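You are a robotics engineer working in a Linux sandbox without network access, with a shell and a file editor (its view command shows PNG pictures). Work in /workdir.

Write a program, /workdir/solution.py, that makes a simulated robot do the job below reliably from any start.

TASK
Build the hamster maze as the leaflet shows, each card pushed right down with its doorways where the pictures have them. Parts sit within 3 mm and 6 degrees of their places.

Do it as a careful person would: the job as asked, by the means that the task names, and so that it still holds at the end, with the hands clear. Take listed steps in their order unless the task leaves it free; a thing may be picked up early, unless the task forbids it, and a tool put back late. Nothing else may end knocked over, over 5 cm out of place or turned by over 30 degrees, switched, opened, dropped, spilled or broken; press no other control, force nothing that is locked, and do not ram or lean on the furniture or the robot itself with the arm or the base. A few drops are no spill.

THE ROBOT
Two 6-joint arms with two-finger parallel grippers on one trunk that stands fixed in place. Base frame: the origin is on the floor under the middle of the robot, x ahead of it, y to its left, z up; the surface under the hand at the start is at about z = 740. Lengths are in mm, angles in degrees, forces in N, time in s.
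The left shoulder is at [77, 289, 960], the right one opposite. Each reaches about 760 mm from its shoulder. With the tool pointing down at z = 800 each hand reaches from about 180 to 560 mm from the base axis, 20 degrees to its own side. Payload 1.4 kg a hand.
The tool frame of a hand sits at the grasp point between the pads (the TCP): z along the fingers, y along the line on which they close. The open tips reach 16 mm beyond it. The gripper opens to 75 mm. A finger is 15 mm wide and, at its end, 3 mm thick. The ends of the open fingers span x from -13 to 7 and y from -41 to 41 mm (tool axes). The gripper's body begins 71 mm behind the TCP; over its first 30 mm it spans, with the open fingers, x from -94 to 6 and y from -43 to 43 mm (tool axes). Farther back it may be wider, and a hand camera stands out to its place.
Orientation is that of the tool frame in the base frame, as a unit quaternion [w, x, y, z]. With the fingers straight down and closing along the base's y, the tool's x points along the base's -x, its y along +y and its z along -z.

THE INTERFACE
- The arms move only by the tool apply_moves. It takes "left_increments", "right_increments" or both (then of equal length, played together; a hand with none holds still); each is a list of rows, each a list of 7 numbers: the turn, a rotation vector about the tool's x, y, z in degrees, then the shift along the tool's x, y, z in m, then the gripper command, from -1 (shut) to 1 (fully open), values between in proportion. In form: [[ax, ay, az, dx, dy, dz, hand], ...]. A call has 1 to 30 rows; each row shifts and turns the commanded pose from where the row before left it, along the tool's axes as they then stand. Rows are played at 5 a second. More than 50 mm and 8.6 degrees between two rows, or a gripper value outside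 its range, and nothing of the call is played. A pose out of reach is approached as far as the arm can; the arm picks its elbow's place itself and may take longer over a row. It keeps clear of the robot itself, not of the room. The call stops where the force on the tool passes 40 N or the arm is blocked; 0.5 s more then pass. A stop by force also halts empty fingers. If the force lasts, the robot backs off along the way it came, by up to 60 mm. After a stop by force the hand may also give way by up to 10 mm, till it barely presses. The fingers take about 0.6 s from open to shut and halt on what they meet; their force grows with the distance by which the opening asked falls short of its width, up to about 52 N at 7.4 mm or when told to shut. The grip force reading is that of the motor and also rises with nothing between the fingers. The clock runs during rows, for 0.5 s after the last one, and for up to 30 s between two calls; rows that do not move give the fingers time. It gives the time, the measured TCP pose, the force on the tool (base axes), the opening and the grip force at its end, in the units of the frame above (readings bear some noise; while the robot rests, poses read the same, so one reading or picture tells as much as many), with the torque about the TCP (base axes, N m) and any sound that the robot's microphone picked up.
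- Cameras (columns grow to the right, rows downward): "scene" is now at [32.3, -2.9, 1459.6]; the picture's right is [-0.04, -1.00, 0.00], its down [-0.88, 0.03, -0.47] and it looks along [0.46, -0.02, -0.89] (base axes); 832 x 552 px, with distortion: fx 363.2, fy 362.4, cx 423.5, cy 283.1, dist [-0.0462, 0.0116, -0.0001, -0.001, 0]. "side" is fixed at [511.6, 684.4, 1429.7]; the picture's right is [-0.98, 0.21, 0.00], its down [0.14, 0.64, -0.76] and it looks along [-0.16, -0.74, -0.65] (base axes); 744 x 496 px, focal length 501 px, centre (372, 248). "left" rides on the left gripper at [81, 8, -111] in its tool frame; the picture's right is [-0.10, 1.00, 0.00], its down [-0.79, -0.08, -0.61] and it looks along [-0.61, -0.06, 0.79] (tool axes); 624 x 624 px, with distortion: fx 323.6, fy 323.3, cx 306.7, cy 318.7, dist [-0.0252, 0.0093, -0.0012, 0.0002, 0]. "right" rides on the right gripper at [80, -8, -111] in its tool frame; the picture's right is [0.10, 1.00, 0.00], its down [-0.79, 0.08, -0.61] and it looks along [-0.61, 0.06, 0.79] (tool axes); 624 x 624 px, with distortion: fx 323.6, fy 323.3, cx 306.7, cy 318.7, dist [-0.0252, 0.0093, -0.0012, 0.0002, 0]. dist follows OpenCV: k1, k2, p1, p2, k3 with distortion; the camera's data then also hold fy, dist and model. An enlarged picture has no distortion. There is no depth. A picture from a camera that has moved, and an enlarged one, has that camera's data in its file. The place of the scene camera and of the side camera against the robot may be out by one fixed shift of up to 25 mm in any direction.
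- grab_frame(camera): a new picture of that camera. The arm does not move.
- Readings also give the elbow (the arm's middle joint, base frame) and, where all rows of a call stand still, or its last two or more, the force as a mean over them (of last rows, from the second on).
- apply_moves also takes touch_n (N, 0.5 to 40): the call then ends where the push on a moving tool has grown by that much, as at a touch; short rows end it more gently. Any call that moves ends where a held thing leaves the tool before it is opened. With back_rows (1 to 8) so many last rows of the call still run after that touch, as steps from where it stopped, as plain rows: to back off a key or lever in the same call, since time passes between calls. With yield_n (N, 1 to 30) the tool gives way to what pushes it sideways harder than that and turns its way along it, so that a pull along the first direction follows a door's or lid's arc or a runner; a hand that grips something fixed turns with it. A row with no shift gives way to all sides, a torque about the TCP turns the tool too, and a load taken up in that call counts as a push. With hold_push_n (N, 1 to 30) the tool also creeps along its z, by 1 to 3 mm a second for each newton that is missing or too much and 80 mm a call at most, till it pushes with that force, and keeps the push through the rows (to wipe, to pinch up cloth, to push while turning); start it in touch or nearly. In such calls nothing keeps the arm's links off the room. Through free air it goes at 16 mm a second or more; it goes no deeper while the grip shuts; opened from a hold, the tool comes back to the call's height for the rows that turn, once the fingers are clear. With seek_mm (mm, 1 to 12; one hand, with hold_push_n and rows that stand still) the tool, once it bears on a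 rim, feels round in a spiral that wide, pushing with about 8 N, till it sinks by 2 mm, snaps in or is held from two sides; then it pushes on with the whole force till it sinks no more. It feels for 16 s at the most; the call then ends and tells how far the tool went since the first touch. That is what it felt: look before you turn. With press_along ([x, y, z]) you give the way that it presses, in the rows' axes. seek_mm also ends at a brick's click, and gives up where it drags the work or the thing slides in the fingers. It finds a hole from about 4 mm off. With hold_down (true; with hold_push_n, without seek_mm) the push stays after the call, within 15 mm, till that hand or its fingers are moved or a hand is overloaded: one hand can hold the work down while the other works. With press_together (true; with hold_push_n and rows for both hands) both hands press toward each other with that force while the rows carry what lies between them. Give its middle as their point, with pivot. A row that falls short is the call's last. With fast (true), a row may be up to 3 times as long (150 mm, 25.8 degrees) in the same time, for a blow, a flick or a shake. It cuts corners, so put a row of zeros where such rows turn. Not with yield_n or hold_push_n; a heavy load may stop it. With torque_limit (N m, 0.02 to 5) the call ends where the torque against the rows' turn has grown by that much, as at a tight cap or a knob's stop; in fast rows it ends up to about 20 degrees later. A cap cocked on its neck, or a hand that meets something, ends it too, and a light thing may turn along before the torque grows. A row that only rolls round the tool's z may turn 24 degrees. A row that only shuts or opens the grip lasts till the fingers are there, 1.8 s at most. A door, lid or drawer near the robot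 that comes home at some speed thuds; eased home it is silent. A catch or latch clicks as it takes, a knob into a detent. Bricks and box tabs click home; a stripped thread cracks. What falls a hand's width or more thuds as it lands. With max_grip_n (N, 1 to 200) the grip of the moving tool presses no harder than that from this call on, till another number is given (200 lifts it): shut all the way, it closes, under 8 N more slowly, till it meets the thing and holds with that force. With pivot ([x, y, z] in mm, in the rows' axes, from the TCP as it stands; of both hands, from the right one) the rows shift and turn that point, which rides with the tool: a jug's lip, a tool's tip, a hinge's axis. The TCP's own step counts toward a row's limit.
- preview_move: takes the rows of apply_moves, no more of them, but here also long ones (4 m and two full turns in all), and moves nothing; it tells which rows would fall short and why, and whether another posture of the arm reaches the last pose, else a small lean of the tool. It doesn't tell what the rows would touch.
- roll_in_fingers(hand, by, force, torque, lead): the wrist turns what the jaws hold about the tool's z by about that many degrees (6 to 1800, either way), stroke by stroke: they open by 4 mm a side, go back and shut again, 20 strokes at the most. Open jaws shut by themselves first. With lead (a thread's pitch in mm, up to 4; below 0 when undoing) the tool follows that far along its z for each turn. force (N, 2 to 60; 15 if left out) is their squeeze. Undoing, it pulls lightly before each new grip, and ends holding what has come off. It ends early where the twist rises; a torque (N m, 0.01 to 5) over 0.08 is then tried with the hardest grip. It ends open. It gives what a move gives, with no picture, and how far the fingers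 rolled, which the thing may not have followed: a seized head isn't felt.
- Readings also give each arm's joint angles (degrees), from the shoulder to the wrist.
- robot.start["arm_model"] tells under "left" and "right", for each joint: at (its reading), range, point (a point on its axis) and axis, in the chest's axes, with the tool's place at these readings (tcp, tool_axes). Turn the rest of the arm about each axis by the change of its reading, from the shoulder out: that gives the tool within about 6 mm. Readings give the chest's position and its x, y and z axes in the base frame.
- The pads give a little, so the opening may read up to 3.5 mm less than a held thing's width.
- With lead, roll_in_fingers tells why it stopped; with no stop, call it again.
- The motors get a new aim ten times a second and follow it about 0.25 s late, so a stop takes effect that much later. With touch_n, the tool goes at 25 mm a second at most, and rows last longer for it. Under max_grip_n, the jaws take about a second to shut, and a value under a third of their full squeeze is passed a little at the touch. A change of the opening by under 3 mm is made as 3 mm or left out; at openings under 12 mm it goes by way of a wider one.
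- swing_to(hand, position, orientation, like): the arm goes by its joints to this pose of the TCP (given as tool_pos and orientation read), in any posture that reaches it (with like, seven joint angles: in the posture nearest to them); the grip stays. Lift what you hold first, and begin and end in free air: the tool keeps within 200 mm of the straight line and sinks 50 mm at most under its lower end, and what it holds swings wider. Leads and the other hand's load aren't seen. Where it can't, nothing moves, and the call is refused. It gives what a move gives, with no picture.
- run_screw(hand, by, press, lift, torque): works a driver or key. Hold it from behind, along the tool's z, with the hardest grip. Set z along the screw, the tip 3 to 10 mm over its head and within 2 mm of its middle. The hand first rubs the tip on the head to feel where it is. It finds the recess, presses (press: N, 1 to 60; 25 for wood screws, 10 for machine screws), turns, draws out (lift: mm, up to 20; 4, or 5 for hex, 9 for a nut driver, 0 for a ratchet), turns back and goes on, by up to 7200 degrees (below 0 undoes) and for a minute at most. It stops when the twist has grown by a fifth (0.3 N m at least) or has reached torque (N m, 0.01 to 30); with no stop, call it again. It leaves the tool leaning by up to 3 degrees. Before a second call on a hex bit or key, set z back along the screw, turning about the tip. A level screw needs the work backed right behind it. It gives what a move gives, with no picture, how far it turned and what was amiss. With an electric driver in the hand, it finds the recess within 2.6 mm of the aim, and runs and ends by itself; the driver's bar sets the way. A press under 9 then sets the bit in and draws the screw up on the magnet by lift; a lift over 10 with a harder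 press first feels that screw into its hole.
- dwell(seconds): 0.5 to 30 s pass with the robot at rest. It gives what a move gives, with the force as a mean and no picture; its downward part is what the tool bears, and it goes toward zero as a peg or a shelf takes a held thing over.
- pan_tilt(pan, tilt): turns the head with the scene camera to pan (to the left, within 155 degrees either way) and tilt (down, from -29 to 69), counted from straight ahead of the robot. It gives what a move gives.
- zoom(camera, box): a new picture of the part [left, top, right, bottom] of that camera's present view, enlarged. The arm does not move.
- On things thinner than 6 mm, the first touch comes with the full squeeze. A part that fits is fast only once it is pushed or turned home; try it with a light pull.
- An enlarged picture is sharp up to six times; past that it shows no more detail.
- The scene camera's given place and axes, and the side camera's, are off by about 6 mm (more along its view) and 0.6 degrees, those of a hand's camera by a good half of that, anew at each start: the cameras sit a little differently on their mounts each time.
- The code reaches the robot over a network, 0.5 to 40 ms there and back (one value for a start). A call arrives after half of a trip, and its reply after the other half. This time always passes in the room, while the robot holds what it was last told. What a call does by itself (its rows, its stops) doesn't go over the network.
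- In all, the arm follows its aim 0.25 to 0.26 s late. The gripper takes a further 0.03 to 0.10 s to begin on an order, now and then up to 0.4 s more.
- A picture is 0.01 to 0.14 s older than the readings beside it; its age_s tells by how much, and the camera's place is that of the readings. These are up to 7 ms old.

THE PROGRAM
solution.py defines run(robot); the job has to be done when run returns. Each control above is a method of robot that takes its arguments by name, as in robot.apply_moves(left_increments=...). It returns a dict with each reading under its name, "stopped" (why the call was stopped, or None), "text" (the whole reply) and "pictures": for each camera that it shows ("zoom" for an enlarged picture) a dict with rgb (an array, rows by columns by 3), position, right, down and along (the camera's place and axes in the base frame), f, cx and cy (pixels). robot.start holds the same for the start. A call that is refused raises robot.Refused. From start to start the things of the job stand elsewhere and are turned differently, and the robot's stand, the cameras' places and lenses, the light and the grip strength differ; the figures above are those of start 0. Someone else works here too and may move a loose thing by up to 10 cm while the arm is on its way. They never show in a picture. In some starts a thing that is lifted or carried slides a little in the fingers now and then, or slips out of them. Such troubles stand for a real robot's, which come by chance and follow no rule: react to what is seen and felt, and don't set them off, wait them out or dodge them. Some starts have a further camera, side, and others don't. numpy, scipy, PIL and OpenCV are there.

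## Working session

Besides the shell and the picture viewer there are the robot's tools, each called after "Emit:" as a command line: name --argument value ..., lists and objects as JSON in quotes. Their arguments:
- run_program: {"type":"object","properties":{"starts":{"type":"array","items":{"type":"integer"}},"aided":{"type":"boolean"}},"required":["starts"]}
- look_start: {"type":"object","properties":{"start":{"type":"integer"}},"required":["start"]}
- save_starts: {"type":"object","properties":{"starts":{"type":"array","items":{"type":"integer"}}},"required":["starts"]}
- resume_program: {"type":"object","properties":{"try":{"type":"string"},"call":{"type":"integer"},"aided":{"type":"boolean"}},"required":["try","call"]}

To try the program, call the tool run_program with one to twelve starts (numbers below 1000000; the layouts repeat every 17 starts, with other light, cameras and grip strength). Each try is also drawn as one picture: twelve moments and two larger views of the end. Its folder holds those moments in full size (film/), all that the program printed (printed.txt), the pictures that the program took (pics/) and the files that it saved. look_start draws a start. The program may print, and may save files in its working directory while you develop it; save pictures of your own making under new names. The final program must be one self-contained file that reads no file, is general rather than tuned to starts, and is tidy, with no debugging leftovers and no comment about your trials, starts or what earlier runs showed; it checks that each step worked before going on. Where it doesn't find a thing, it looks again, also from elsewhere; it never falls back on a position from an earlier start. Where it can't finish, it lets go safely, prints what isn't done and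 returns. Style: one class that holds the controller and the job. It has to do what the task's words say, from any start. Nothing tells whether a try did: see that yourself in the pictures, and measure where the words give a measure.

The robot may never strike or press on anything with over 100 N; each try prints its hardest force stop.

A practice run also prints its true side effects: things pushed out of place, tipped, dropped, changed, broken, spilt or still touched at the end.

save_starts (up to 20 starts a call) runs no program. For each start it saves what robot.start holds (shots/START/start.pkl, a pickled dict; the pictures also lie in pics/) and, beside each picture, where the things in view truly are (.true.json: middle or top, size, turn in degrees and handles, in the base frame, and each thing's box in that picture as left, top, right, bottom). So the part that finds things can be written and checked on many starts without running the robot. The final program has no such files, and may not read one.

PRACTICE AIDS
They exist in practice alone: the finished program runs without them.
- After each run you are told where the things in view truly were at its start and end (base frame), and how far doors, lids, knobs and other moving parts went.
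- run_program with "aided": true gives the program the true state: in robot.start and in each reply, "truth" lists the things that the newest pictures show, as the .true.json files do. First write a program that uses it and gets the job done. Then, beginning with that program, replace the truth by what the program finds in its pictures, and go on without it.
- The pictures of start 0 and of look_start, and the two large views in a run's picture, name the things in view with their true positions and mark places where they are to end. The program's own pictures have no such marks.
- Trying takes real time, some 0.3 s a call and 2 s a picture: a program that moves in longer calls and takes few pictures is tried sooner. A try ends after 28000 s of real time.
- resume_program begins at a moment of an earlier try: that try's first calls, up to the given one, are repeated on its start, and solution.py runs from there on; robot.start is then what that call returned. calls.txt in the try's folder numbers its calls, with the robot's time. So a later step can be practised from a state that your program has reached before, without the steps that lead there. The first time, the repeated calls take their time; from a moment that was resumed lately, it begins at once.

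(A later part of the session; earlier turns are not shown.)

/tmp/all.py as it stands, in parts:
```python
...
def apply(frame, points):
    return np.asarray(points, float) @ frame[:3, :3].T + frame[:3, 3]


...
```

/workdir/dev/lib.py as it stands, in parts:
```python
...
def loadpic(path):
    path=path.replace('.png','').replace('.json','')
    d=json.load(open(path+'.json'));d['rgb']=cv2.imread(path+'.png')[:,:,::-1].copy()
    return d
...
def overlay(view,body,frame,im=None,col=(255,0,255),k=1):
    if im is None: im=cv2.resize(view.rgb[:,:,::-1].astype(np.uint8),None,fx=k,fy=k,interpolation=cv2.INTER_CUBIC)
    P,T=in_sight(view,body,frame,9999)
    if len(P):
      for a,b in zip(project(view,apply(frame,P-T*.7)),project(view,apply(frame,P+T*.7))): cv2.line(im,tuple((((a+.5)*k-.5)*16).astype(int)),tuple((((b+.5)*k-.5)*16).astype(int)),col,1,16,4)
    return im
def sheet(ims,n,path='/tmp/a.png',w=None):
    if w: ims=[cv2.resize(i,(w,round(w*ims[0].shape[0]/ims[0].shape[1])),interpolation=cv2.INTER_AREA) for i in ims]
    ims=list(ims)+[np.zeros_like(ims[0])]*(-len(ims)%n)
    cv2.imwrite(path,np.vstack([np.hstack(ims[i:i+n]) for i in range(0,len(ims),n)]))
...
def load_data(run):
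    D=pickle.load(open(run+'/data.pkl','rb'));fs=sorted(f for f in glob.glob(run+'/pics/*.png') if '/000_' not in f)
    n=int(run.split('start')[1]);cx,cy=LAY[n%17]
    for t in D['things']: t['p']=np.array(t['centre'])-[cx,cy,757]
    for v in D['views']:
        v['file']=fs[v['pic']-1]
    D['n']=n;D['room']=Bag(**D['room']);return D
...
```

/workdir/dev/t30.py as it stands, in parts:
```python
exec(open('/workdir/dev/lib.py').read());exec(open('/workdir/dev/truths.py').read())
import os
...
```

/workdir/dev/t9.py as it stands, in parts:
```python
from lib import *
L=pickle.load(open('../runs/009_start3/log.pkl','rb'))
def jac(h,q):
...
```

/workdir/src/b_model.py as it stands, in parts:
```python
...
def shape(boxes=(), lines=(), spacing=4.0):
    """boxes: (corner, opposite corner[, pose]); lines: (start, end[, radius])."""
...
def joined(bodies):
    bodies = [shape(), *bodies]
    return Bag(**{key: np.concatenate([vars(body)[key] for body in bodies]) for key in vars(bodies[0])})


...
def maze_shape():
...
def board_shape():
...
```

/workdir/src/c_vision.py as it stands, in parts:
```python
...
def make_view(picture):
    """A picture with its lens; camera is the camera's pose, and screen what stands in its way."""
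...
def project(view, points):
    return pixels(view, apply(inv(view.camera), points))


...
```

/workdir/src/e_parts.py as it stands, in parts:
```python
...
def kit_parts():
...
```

```bash
cd /workdir; ./L 1 | head -50 | cut -c1-170; echo; ./L 0 | grep -v "route\|look left\|look right" | head -190 | cut -c1-170
```

```text
 3 mount left 0.97 [1.12 -0.56 0.55 -0.35 -0.14 -0.07]
 6 mount right 0.95 [2.05 -3.54 -7.97 -0.08 0.35 0.17]
 9 kit 0.84 [378.48 55.04 762.5] [-0.46 0.12 0.14]
 9 leaflet 0.9 [223.83 25.58 -16.99] -9.45
 10 look left 0.85 677 [-5.21 -1.61 -7.59 -1.54 -3.6 -2.56] [0.35 0.3 0.3 0.03]
 11 look right 0.83 660 [-7.6 -5.77 -7. -1.31 -3.82 0.42] [0.52 0.36 0.43 0.04]
 11 route 1 0 27
 12 route 1 0 27
 16 overview 0.84 [0.02 -0.02 -0.08 0. -0. 0.]
 17 sighting purple cup [56 350 3] (0.8, ([51.71, 347.16, 10.77]))
 17 sighting purple cup [78 364 3] (0.48, ([62.99, 355.51, 15.12]))
 17 sighting purple cup [54 376 3] (0.5, ([60.67, 360.01, 15.24]))
 17 sighting right hurdle [-6 396 3] (1.12, ([-16.97, 380.63, 21.85]))
 18 sighting purple cup [54 350 3] (0.83, ([51.77, 346.95, 10.91]))
 18 sighting left hurdle [254 210 3] (0.4, ([253.94, 204.32, 13.04]))
 18 sighting left hurdle [230 72 3] (0.45, ([235.38, 80.89, 13.77]))
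 18 sighting left hurdle [244 158 3] (0.42, ([248.68, 164.98, 13.82]))
 18 sighting left hurdle [224 34 3] (0.32, ([212.91, 46.74, 5.1]))
 18 sighting left hurdle [248 184 3] (0.51, ([253.66, 185.27, 13.85]))
 20 sighting left hurdle [220 10 3] (0.33, ([222.82, -4.22, 14.05]))
 20 sighting left hurdle [206 -64 3] (0.32, ([193.56, -70.16, 5.12]))
 20 sighting left hurdle [200 -100 3] (0.31, ([194.18, -96.56, 0.91]))
 20 sighting left hurdle [196 -126 3] (0.29, ([189.7 , -128.03, 0.26]))
 20 sighting left hurdle [216 -16 3] (0.28, ([202.46, -17.24, 4.99]))
 23 overview 0.84 [4.56 -0.08 1.47 0.14 -0.22 -0.01]
 24 sighting left hurdle [242 148 3] (0.24, ([227.37, 135.11, 4.86]))
 24 sighting left hurdle [238 122 3] (0.27, ([225.82, 129.32, 4.92]))
 24 sighting left hurdle [240 174 3] (0.26, ([230.94, 159.8 , 4.83]))
 25 sighting left hurdle [252 206 3] (0.56, ([254.46, 187.13, 16.6]))
 25 sighting left hurdle [230 74 3] (0.43, ([234.34, 79.39, 13.15]))
 25 sighting left hurdle [244 158 3] (0.37, ([246.27, 144.66, 16.33]))
 25 sighting left hurdle [222 28 3] (0.27, ([212.97, 13.66, 5.36]))
 25 sighting left hurdle [234 100 3] (0.41, ([235.84, 82.86, 14.44]))
 26 sighting left hurdle [194 -140 3] (0.29, ([180.98, -141.24, 5.01]))
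 26 sighting left hurdle [190 -166 3] (0.33, ([186.71, -175.55, 5.07]))
 26 sighting left hurdle [196 -114 3] (0.32, ([200.67, -117.29, 13.2]))
 27 sighting left hurdle [210 -48 3] (0.28, ([209.18, -31.32, 2.09]))
 27 sighting left hurdle [194 -140 3] (0.29, ([187.4 , -134.99, 0.32]))
 27 sighting left hurdle [196 -114 3] (0.31, ([191.6 , -108.68, 0.29]))
 27 sighting left hurdle [204 -74 3] (0.28, ([192.9 , -67.86, 5.03]))
 27 sighting left hurdle [218 -2 3] (0.26, ([201.95, -13.44, 4.95]))
 30 overview 0.85 [-4.24 2.03 -1.61 0.09 0.24 0.03]
 31 sighting left hurdle [244 158 3] (0.56, ([249.42, 166.52, 13.95]))
 31 sighting left hurdle [248 184 3] (0.59, ([250.51, 169.33, 15.51]))
 31 sighting left hurdle [254 210 3] (0.4, ([254.89, 191.79, 16.54]))
 31 sighting left hurdle [240 132 3] (0.29, ([236.65, 126.68, 4.91]))
 31 sighting left hurdle [232 84 3] (0.45, ([234.88, 68.31, 16.63]))
 32 sighting left hurdle [244 158 3] (0.5, ([249.44, 166.49, 14.58]))
 32 sighting left hurdle [230 72 3] (0.48, ([235.63, 80.8 , 13.48]))
 32 sighting left hurdle [252 202 3] (0.54, ([252.75, 183.67, 13.89]))

 3 mount left 0.94 [0.99 -2.25 3.72 -0.04 -0.14 -0.07]
 6 mount right 0.88 [1.66 0.27 -0.44 -0.08 0.19 -0.]
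 9 kit 0.84 [370.88 -45.2 759.52] [0.03 0.22 0.12]
 9 leaflet 0.96 [203.27 61.76 -16.98] 4.03
 16 overview 0.83 [0.04 0.02 -0.06 -0.01 -0. 0.01]
 17 sighting right hurdle [-100 406 3] (1.01, ([-96.11, 410.15, -8.01]))
 17 sighting left hurdle [-100 406 3] (0.95, ([-101.58, 401.88, 8.67]))
 18 sighting purple cup [158 56 3] (0.83, ([145.22, 53.13, 10.79]))
 22 examine purple cup [151. 51. 3.] (0.61, 0.53, 70, ([144.65, 52.38, 11.63]), ([-0., 0., 1.]), [(0.52, 180), (0.48, 88)])
 23 examine purple cup [139. 27. 3.] (0.69, 0.52, 69, ([144.67, 52.23, 11.59]), ([-0., 0., 1.]), [(0.54, 180), (0.51, 88)])
 28 examine right hurdle [-100. 428. 3.] (0.21, 0.31, 48, ([-98.69, 422.09, -0.58]), ([0.22, 0.17, 0.96]), [(0.14, 27), (0.14, 165)])
 29 examine right hurdle [-114. 406. 3.] (0.27, 0.17, 28, ([-101.37, 424.18, 5.38]), ([0.53, -0.85, -0.]), [(0.21, 90), (0.21, 16)])
 30 examine right hurdle [-202. 378. 3.] (0.54, 0.52, 88, ([-202.18, 396.18, 4.71]), ([-0.22, -0.98, -0.]), [(0.53, 90), (0.45, 88)])
 37 overview 0.82 [0.02 0.02 -0.05 -0.01 -0. 0.01]
 39 sighting right hurdle [200 104 3] (0.27, ([189.95, 110.52, 4.72]))
 39 sighting right hurdle [190 228 3] (0.4, ([195.06, 228.79, 15.87]))
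 39 sighting right hurdle [202 78 3] (0.29, ([194.14, 64.3 , 4.56]))
 39 sighting right hurdle [192 202 3] (0.46, ([196.24, 213.49, 15.89]))
 39 sighting right hurdle [160 134 3] (1.03, ([164.57, 136.14, -11.1]))
 44 examine right hurdle [163. 146. 3.] (0.94, 0.74, 107, ([163.46, 136.21, -10.65]), ([1. , 0.03, 0.]), [(0.75, 90), (0.47, 133)])
 49 examine left hurdle [-110. 392. 3.] (0.32, 0.15, 24, ([-109.7 , 406.11, 4.82]), ([0.95, -0.32, -0.]), [(0.31, 90), (0.31, 90)])
 50 examine left hurdle [-96. 414. 3.] (0.87, 0.64, 96, ([-96.03, 409.64, -8.5]), ([-0., 0., 1.]), [(0.75, 180), (0.49, 90)])
 50 PICK purple cup right 5.0 width 30.5 gape 12 (0, 0, 0) [-0.11 0.49 -0.87] [145.75 47.51 22.03]
 56 follow 0.79 85 1.0 [-0.55 0.39 0.81 0. -0.01 0.01]
 59 follow 0.71 76 1.0 [-0.39 0.32 0.01 0. -0. 0.01]
 62 follow 0.72 78 1.0 [0.38 0.15 0.08 -0. -0. 0.]
 67 at grasp [0.61 0.81 -0.86 0.07 -0.1 0.15]
 68 width 29.5
 70 gripped 0.69 70 [0.07 0.15 -0.01 0.01 0.72 -0.01] [0.33 0.35 0.3 2.2 2. 4.] [-0.08 -0.22 -0.07 -0.61 -0.17 -0.35]
 70 gripped 0.7 71 [0.11 0.17 -0.02 0.03 0.84 -0.01] [0.34 0.36 0.3 2.21 2.03 4.] [-0.07 -0.23 -0.09 -0.45 -0.21 -0.13]
 70 gripped 0.7 71 [0.15 0.18 -0.03 0.03 0.94 -0.] [0.34 0.36 0.29 2.22 2.07 4.] [-0.07 -0.24 -0.1 -0.27 -0.23 0.09]
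 72 held 0.74 75 [0.07 -0. 0.01] slid 0.81 83 [-0.64 0.79 2.41] [0.4 0.56 3.64]
 72 PLACE 1.9 [62. -93. 6.] [0. 0. 1.] True
 75 held 0.57 58 [-0.19 0.02 -0.03] slid 0.49 49 [0.07 0.16 -1.21] [0.53 0.79 5.15]
 77 held 0.51 52 [-0.21 0.02 -0.03] slid 0.47 48 [0.09 -0.86 0.09] [0.4 0.61 3.84]
 77 hover [-1.25 1.94 7.48 -1.25 1.94 7.48]
 80 held 0.46 46 [-0.21 0.03 -0.03] slid 0.43 44 [-0.04 -0.69 0.26] [0.42 0.63 4.04]
 80 hover [0.52 -0.4 6.5 0.52 -0.4 6.5]
 81 down -6 [0.89 -0.69 0.54 0.89 -0.69 0.54]
 82 held 0.52 53 [-0.04 0.01 -0.] slid 0.52 53 [-0.53 0.64 0.4] [0.46 0.68 4.59]
 82 stuck? [0.39 -0.74 1.2 0.39 -0.74 1.2]
 83 slide [0.29 0.96 0.] [-1.28 0.15 1.65 -1.28 0.15 1.65]
 84 down -6 [-1.22 -2.19 1.46 -1.22 -2.19 1.46]
 85 held 0.47 47 [-0.04 0. -0.01] slid 0.51 52 [-0.54 0.46 0.49] [0.49 0.74 4.69]
 85 stuck? [-0.45 -1.61 0.74 -0.45 -1.61 0.74]
 85 ATTEMPTS purple cup 1
 89 placed 0.38 40 [0.5 0.26 -0.02 -0.16 0.1 -0.] [0.26 0.38 1.3 1.85 0.98 1.]
 89 PICK right hurdle left 29.9 width 44 gape 22 (0, 8, -4) [0.34 0.01 -0.94] [162.99 135.5 5.13]
 96 follow 0.71 82 0.97 [-0.11 -0.78 0.88 -0.01 -0.07 -0.2]
 99 follow 0.69 78 1.0 [-0.25 0.05 -0.09 0. -0.07 -0.15]
 103 follow 0.82 85 1.0 [0.32 -0.06 -0.4 -0.03 0.01 0.27]
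 103 at grasp [-0.26 0.11 0.21 -0.15 0.13 0.08]
 104 width 43.6
 106 gripped 0.56 50 [1.99 -0.11 0.51 0.35 -7.35 -2.1] [0.43 0.1 0.31 0.7 0.51 0.79] [0.51 0.02 -0.01 0.44 7.38 -1.99]
 106 gripped 0.29 26 [0.55 -0.31 0.15 -1.46 -2.1 -4.48] [0.49 0.13 0.31 1.1 1.61 0.95] [0.14 -0.36 0.06 -2.84 2.37 0.43]
 106 gripped 0.19 16 [0.16 -0.13 0.1 0.32 -0.58 -5.91] [0.56 0.12 0.32 1.26 1.8 0.98] [0.06 -0.4 0.08 -1.91 0.72 2.54]
 108 held 0.61 84 [0.06 -0.01 -0.] slid 0.82 112 [-1.51 -0.44 6.56] [0.39 0.63 0.66]
 108 PLACE 44.0 [-70.08 321.54 11.21] [0.01 0.94 -0.34] False
 111 held 0.86 119 [0.02 0.05 -0.07] slid 0.83 114 [0.57 -0.98 -0.66] [0.41 0.65 0.76]
 113 held 0.68 93 [0.02 -0.02 0.02] slid 0.75 103 [-0.05 -0.1 -1.9] [0.44 0.68 0.64]
 114 set down [-1.74 1.12 -0.42 -0.08 0.09 0.3] -0.93
 120 examine right hurdle [-72. 332. 3.] (0.97, 0.75, 113, ([-71.85, 326.38, 6.85]), ([0., 1., 0.]), [(0.85, 90), (0.58, 0)])
 120 PICK right hurdle left 14.4 width 44 gape 22 (0, 0, 0) [-0. -0.5 -0.87] [-71.84 334.72 19.36]
 124 follow 0.79 97 0.94 [0.01 0.77 0.81 0.02 -0. -0.05]
 127 follow 0.76 94 0.95 [-0.17 -0.48 -0.07 0.01 0. -0.06]
 130 follow 0.71 89 0.89 [0.26 0.07 -0.25 0.01 0.01 0.06]
 132 at grasp [-0.66 -0.04 0.1 0.92 0.59 0.03]
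 133 width 43.2
 135 gripped 0.7 80 [-0.12 0.11 -0.01 0.92 1.35 -0.34] [0.13 0.17 0.29 2.15 1.41 0.21] [-0.14 0.22 0.08 1.34 0.92 0.38]
 135 gripped 0.68 77 [-0.16 0.13 -0. 0.97 1.36 -0.16] [0.14 0.17 0.29 2.13 1.42 0.2] [-0.14 0.27 0.1 1.72 0.98 0.61]
 135 gripped 0.67 76 [-0.19 0.13 0. 1. 1.3 0.03] [0.14 0.17 0.29 2.11 1.42 0.2] [-0.15 0.31 0.1 2.03 1. 0.8]
 137 held 0.7 80 [-0.02 -0.02 0.04] slid 0.67 77 [0.07 1.04 -2.19] [1.07 0.97 4.19]
 137 PLACE 11.9 [-1.5 0.44 6.96] [0.17 -0.05 0.98] False
 140 held 0.62 71 [-0.01 -0.02 0.04] slid 0.69 79 [-0.24 1.31 -1.4] [1.01 0.79 4.35]
 142 held 0.0 0 [0. 0. 0.] slid 0.0 0 [0. 0. 0.] [4. 4. 6.]
 143 set down [1.1 0.92 0.54 0.45 -0.55 0.22] 0.37
 161 overview 0.83 [0.05 0.06 0.05 -0.02 0.06 0.]
 162 sighting right hurdle [-100 406 3] (0.9, ([-102.03, 401.5 , 8.72]))
 166 examine right hurdle [-98. 413. 3.] (0.35, 0.16, 24, ([-101.41, 415.58, 5.54]), ([0.69, -0.72, -0.]), [(0.32, 35), (0.3, 90)])
 167 examine right hurdle [-76. 427. 3.] (0.25, 0.13, 20, ([-98.62, 415.75, 22.3]), ([0.79, -0.62, -0.]), [(0.24, 90), (0.23, 90)])
 168 examine right hurdle [-206. 409. 3.] (0.26, 0.05, 8, ([-200.41, 408.91, 5.04]), ([-0.98, -0.18, -0.]), [(0.26, 90), (0.23, 90)])
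 172 examine right hurdle [-94. 413. 3.] (0.76, 0.64, 84, ([-95.99, 410.39, 2.48]), ([0.43, 0.42, 0.8]), [(0.75, 90), (0.74, 0)])
 172 PICK right hurdle left 3.7 width 12 gape 22 (0, 0, 0) [-0.08 -0.09 -0.99] [-93.8 412.67 20.22]
 176 follow 0.64 99 1.0 [0.52 0.48 -3.09 3.34 -4.18 -0.03]
 179 follow 0.66 89 1.0 [-0.66 -0.98 -2.93 0.46 -1.29 -0.]
 183 follow 0.64 88 1.0 [0.7 1.13 -0.33 -2.13 2.51 -0.41]
 188 at grasp [-0.65 0.73 -0.52 -0.51 -0.5 -0.06]
 189 width 0.0
 190 SETBACK the fingers have missed the right hurdle
 195 examine right hurdle [-101. 419. 3.] (0.58, 0.54, 87, ([-100.19, 414.04, -4.73]), ([0.08, 0.03, -1.]), [(0.32, 90), (0.25, 90)])
 196 examine right hurdle [-115. 397. 3.] (0.35, 0.28, 45, ([-110.6 , 407.34, 8.84]), ([0., 0., -1.]), [(0.33, 0), (0.33, 90)])
 197 examine right hurdle [-79. 433. 3.] (0.24, 0.1, 16, ([-94.51, 424.3 , 5.8]), ([0.64, -0.77, 0.]), [(0.17, 90), (0.12, 90)])
 201 examine right hurdle [-99. 411. 3.] (0.91, 0.76, 53, ([-108.01, 402.38, 21.91]), ([0.7 , 0.71, 0.]), [(0.89, 90), (0.85, 90)])
 201 PICK right hurdle left 7.9 width 12 gape 22 (0, 0, 0) [-0.45 -0.46 -0.77] [-99.36 411.14 35.07]
 205 follow 0.63 43 0.82 [0.5 0.69 -0.08 -0.01 -0.01 -0.05]
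 208 follow 0.39 18 0.88 [1.3 0.47 -0.05 0.06 0.06 0.56]
 208 SETBACK the right hurdle is not where it was
 213 examine right hurdle [-120. 401. 3.] (0.31, 0.23, 34, ([-108.65, 410.41, 8.95]), ([-0.44, 0.38, 0.81]), [(0.3, 90), (0.29, 90)])
 214 examine right hurdle [-98. 415. 3.] (0.34, 0.15, 22, ([-102.91, 412.85, 5.86]), ([-0.71, 0.71, 0.]), [(0.32, 0), (0.31, 90)])
 215 examine right hurdle [-204. 407. 3.] (0.27, 0.09, 13, ([-200.26, 406.74, 5.19]), ([-0.8, 0.6, 0.]), [(0.26, 90), (0.25, 90)])
 219 examine right hurdle [-96. 415. 3.] (0.66, 0.45, 47, ([-99.61, 410.96, 8.81]), ([-0., -0., 1.]), [(0.61, 180), (0.53, 90)])
 219 PICK right hurdle left 8.6 width 12 gape 22 (-12, 0, 0) [0.09 0.38 -0.92] [-105.76 400.06 22.92]
 223 follow 0.14 23 0.8 [1.54 0.87 0.12 0.01 0.01 0.31]
 223 SETBACK the right hurdle is not where it was
 228 examine right hurdle [-98. 415. 3.] (0.33, 0.12, 18, ([-101.42, 416.17, 8.97]), ([0., 0., -1.]), [(0.3, 90), (0.3, 0)])
 229 examine right hurdle [-112. 393. 3.] (0.31, 0.28, 42, ([-100.26, 411.29, 9.82]), ([0.55, -0.42, -0.72]), [(0.28, 0), (0.25, 180)])
 230 examine right hurdle [-208. 415. 3.] (0.24, 0.07, 10, ([-199.87, 419.2 , 5.03]), ([0.66, 0.76, 0.]), [(0.24, 90), (0.22, 90)])
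 234 examine right hurdle [-96. 415. 3.] (0.65, 0.45, 44, ([-98.79, 411.6 , 8.89]), ([-0., -0., 1.]), [(0.61, 180), (0.58, 90)])
 234 PICK right hurdle left 8.6 width 12 gape 22 (-12, 0, 0) [0.09 0.38 -0.92] [-104.94 400.7 23.]
 238 follow 0.07 11 0.66 [0.65 1.06 0.12 -0. -0. 4.17]
 238 SETBACK the right hurdle is not where it was
 243 examine right hurdle [-99. 414. 3.] (0.32, 0.15, 23, ([-94.54, 424.48, 5.29]), ([-0.7 , -0.72, -0.]), [(0.29, 180), (0.29, 90)])
 244 examine right hurdle [-193. 416. 3.] (0.26, 0.05, 6, ([-200.55, 418.29, 5.07]), ([-0.66, -0.75, 0.]), [(0.25, 90), (0.24, 90)])
 245 examine right hurdle [-219. 414. 3.] None
 249 examine right hurdle [-97. 414. 3.] (0.65, 0.45, 44, ([-98.81, 411.62, 8.84]), ([0., -0., 1.]), [(0.61, 180), (0.58, 90)])
 249 PICK right hurdle left 8.6 width 12 gape 22 (-12, 0, 0) [0.09 0.38 -0.92] [-104.96 400.71 22.95]
 253 follow 0.1 16 0.75 [1.62 0.28 0.18 0.01 0.01 0.49]
 253 SETBACK the right hurdle is not where it was
 258 examine right hurdle [-99. 414. 3.] (0.4, 0.36, 61, ([-99.89, 410.9 , 8.7]), ([-0.65, 0.53, 0.54]), [(0.31, 90), (0.3, 180)])
 259 examine right hurdle [-193. 418. 3.] (0.27, 0.07, 11, ([-201.3 , 416.15, 5.08]), ([-0.51, -0.86, -0.]), [(0.24, 90), (0.23, 90)])
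 260 examine right hurdle [-219. 416. 3.] None
 264 examine right hurdle [-97. 414. 3.] (0.69, 0.48, 47, ([-98.86, 411.54, 8.79]), ([-0., -0., 1.]), [(0.64, 90), (0.63, 180)])
 264 PICK right hurdle left 8.6 width 12 gape 22 (-12, 0, 0) [0.09 0.38 -0.92] [-105.01 400.61 22.88]
 268 follow 0.08 13 0.81 [1.62 0.46 0.15 0.01 0.01 1.09]
 268 SETBACK the right hurdle is not where it was
 273 examine right hurdle [-99. 414. 3.] (0.31, 0.27, 41, ([-98.26, 413.17, 9.82]), ([0.47, -0.51, -0.72]), [(0.3, 180), (0.29, 90)])
 274 examine right hurdle [-193. 416. 3.] (0.26, 0.05, 7, ([-201.38, 417.67, 5.04]), ([-0.64, -0.77, -0.]), [(0.25, 90), (0.23, 90)])
 275 examine right hurdle [-219. 414. 3.] None
 279 examine right hurdle [-97. 414. 3.] (0.66, 0.46, 45, ([-98.89, 411.51, 8.83]), ([-0., -0., 1.]), [(0.66, 90), (0.62, 180)])
 279 PICK left hurdle left 15.2 width 12 gape 22 (6, 24, 0) [0.07 -0.08 -0.99] [-84.79 422.35 6.45]
 283 follow 0.7 21 0 [2.1 1.37 0.12 0. -0. 1.03]
 283 SETBACK the left hurdle is not where it was
 288 examine left hurdle [-116. 408. 3.] (0.26, 0.15, 26, ([-113.32, 418.09, 5.02]), ([0.42, -0.91, -0.]), [(0.26, 90), (0.24, 90)])
 289 examine left hurdle [-102. 430. 3.] (0.33, 0.21, 35, ([-94.96, 436.42, 4.97]), ([-0.5 , 0.87, -0.]), [(0.3, 90), (0.26, 90)])
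 290 examine left hurdle [-202. 372. 3.] (0.56, 0.52, 87, ([-202.61, 389.11, 4.9]), ([-0.22, -0.97, 0.]), [(0.55, 90), (0.47, 88)])
 295 examine left hurdle [-196. 372. 3.] (0.23, 0.18, 16, ([-199.69, 355.91, -7.93]), ([0., 0., -1.]), [(0.22, 0), (0.18, 90)])
 296 examine left hurdle [-216. 476. 3.] (0.3, 0.07, 11, ([-204.55, 468.83, 5.03]), ([0.08, -1. , 0.]), [(0.3, 90), (0.29, 90)])
 297 examine left hurdle [-216. 528. 3.] (0.39, 0.49, 85, ([-232.97, 543.79, -8.37]), ([-0.53, -0.04, -0.85]), [(0.23, 0), (0.23, 180)])
 301 overview 0.82 [0.06 0.05 0.03 -0.02 0.05 0.]
 303 sighting left hurdle [200 104 3] (0.3, ([191.92, 106.68, 4.59]))
 303 sighting left hurdle [190 228 3] (0.36, ([195.06, 228.82, 15.93]))
 303 sighting left hurdle [202 78 3] (0.23, ([188.44, 78.36, 4.99]))
 303 sighting left hurdle [192 202 3] (0.43, ([196.53, 212.82, 15.91]))
 303 sighting left hurdle [204 52 3] (0.26, ([189.34, 64.8 , 5.1]))
 305 sighting left hurdle [208 -42 3] (0.14, ([197. , -45.21, -0.02]))
 305 sighting left hurdle [212 -88 3] (0.32, ([199.76, -88.1 , 5.17]))
 305 sighting left hurdle [210 -114 3] (0.13, ([211.15, -109.24, 2.37]))
 305 sighting left hurdle [206 -16 3] (0.25, ([200.79, -26.21, 5.14]))
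 305 sighting left hurdle [204 10 3] (0.31, ([202.68, 18.77, 1.78]))
 308 overview 0.84 [-1.23 -1.32 0.07 -0.08 0.05 -0.02]
 309 sighting left hurdle [198 130 3] (0.28, ([190.12, 116.42, 4.6]))
 309 sighting left hurdle [192 196 3] (0.31, ([173.92, 201.72, 4.78]))
 309 sighting left hurdle [200 104 3] (0.24, ([204.81, 115.5 , 16.53]))
 309 sighting left hurdle [194 170 3] (0.3, ([181.54, 170.1 , 5.14]))
 309 sighting left hurdle [188 222 3] (0.27, ([178.13, 207.18, 5.19]))
 310 sighting left hurdle [198 108 3] (0.29, ([190.57, 107.51, 5.12]))
 310 sighting left hurdle [190 224 3] (0.43, ([195.38, 214.42, 13.61]))
 310 sighting left hurdle [202 68 3] (0.25, ([188.85, 68.19, 5.03]))
 310 sighting left hurdle [192 196 3] (0.44, ([196.69, 208.71, 16.24]))
 310 sighting left hurdle [196 134 3] (0.25, ([194.73, 121.18, 5.04]))
 311 sighting left hurdle [206 -14 3] (0.3, ([211.19, -10.6 , 13.47]))
 311 sighting left hurdle [212 -96 3] (0.25, ([210.92, -109.65, 2.23]))
 311 sighting left hurdle [208 -44 3] (0.27, ([205.94, -32.43, 2.76]))
 311 sighting left hurdle [210 -70 3] (0.33, ([197.17, -55.66, 5.11]))
 311 sighting left hurdle [216 -136 3] (0.4, ([216.95, -151.79, 6.15]))
 312 sighting left hurdle [206 -6 3] (0.32, ([211.2 , -10.77, 13.51]))
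 312 sighting left hurdle [214 -106 3] (0.33, ([200.76, -103.04, 5.06]))
 312 sighting left hurdle [210 -72 3] (0.33, ([199.23, -83.62, 5.11]))
 312 sighting left hurdle [208 -32 3] (0.3, ([202.69, -36.3 , -0.06]))
 312 sighting left hurdle [216 -132 3] (0.24, ([212.1 , -138.96, 5.09]))
 315 overview 0.82 [2.34 0.56 0.21 -0.05 -0. 0.02]
 316 sighting left hurdle [190 244 3] (0.28, ([186.32, 249.22, 1.91]))
 316 sighting left hurdle [188 218 3] (0.27, ([173.05, 206.89, 5.12]))
 316 sighting left hurdle [188 270 3] (0.28, ([183.88, 263.58, 5.03]))
 317 sighting left hurdle [202 56 3] (0.25, ([207.66, 48.09, 13.85]))
 317 sighting left hurdle [198 110 3] (0.29, ([192.32, 114.81, 4.97]))
 317 sighting left hurdle [190 224 3] (0.45, ([178.87, 209.57, 5.05]))
 317 sighting left hurdle [192 196 3] (0.43, ([178.77, 210.38, 5.08]))
 317 sighting left hurdle [200 82 3] (0.29, ([191.94, 76.82, 0.48]))
 318 sighting left hurdle [214 -112 3] (0.3, ([201.08, -108.26, 5.05]))
 318 sighting left hurdle [216 -138 3] (0.48, ([220.18, -153.53, 5.08]))
 318 sighting left hurdle [212 -86 3] (0.18, ([204.16, -80.89, 4.81]))
 319 sighting left hurdle [214 -108 3] (0.29, ([206.75, -94.57, -0.42]))
 319 sighting left hurdle [208 -32 3] (0.31, ([196.04, -34.49, 4.92]))
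 319 sighting left hurdle [210 -68 3] (0.29, ([199.09, -78.19, 5.03]))
 319 sighting left hurdle [216 -134 3] (0.28, ([203.22, -134.27, 5.03]))
 319 sighting left hurdle [206 -6 3] (0.22, ([194.77, -16.59, 5.02]))
 319 SETBACK the left hurdle is not to be found
 322 overview 0.82 [-0.01 0.07 0.06 -0.02 0.08 0.]
 324 sighting left hurdle [192 220 3] (0.5, ([196.33, 224.91, 15.92]))
```

```bash
cd /workdir; cat > dev/v.py <<'E'
# usage: v.py start n1 n2 ... : overlays of looks at those call numbers
import sys;A=sys.argv[1:]
exec(open('/workdir/dev/lib.py').read())
run=sorted(glob.glob('/workdir/runs/*_start'+A[0]))[-1] if not A[0].startswith('runs') else A[0]
K,T=pickle.load(open(run+'/log.pkl','rb'));fs=sorted(f for f in glob.glob(run+'/pics/*.png') if '/000_' not in f);parts=kit_parts();ims=[]
for a in A[1:]:
    n,*z=a.split(':');k=min(K,key=lambda k:abs(k['n']-int(n)));v=make_view(loadpic(fs[k['pic']-1]));v.camera=k['camera'];zoom=float(z[0]) if z else 1
    if len(z)>1: im=cv2.resize(v.rgb[:,:,::-1].astype(np.uint8),None,fx=zoom,fy=zoom,interpolation=cv2.INTER_CUBIC)
    else:
      im=overlay(v,joined([maze_shape(),board_shape()]),np.eye(4),k=zoom,col=(255,255,0))
      for i,(p,P) in enumerate(zip(parts,k['poses'])):
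        if i==k['held']: P=k['tool']@k['hold']
        if P is not None and (p.loose or i==k['held']): overlay(v,p.shape,P,im,(0,255,0),zoom)
    c=np.clip((project(v,apply(k['tool'],[0,0,12]))*zoom).astype(int),312,np.array(im.shape[1::-1])-312);im=im[c[1]-312:c[1]+312,c[0]-312:c[0]+312].copy()
    cv2.putText(im,str(k['n']),(5,25),0,.8,(0,0,255),2);ims.append(im)
sheet(ims,min(3,len(ims)),w=520 if len(ims)>2 else None)
E
python3 dev/v.py 0 62:4 62:4:x 82:4 82:4:x 108:3 142
```

```text
(no output)
```

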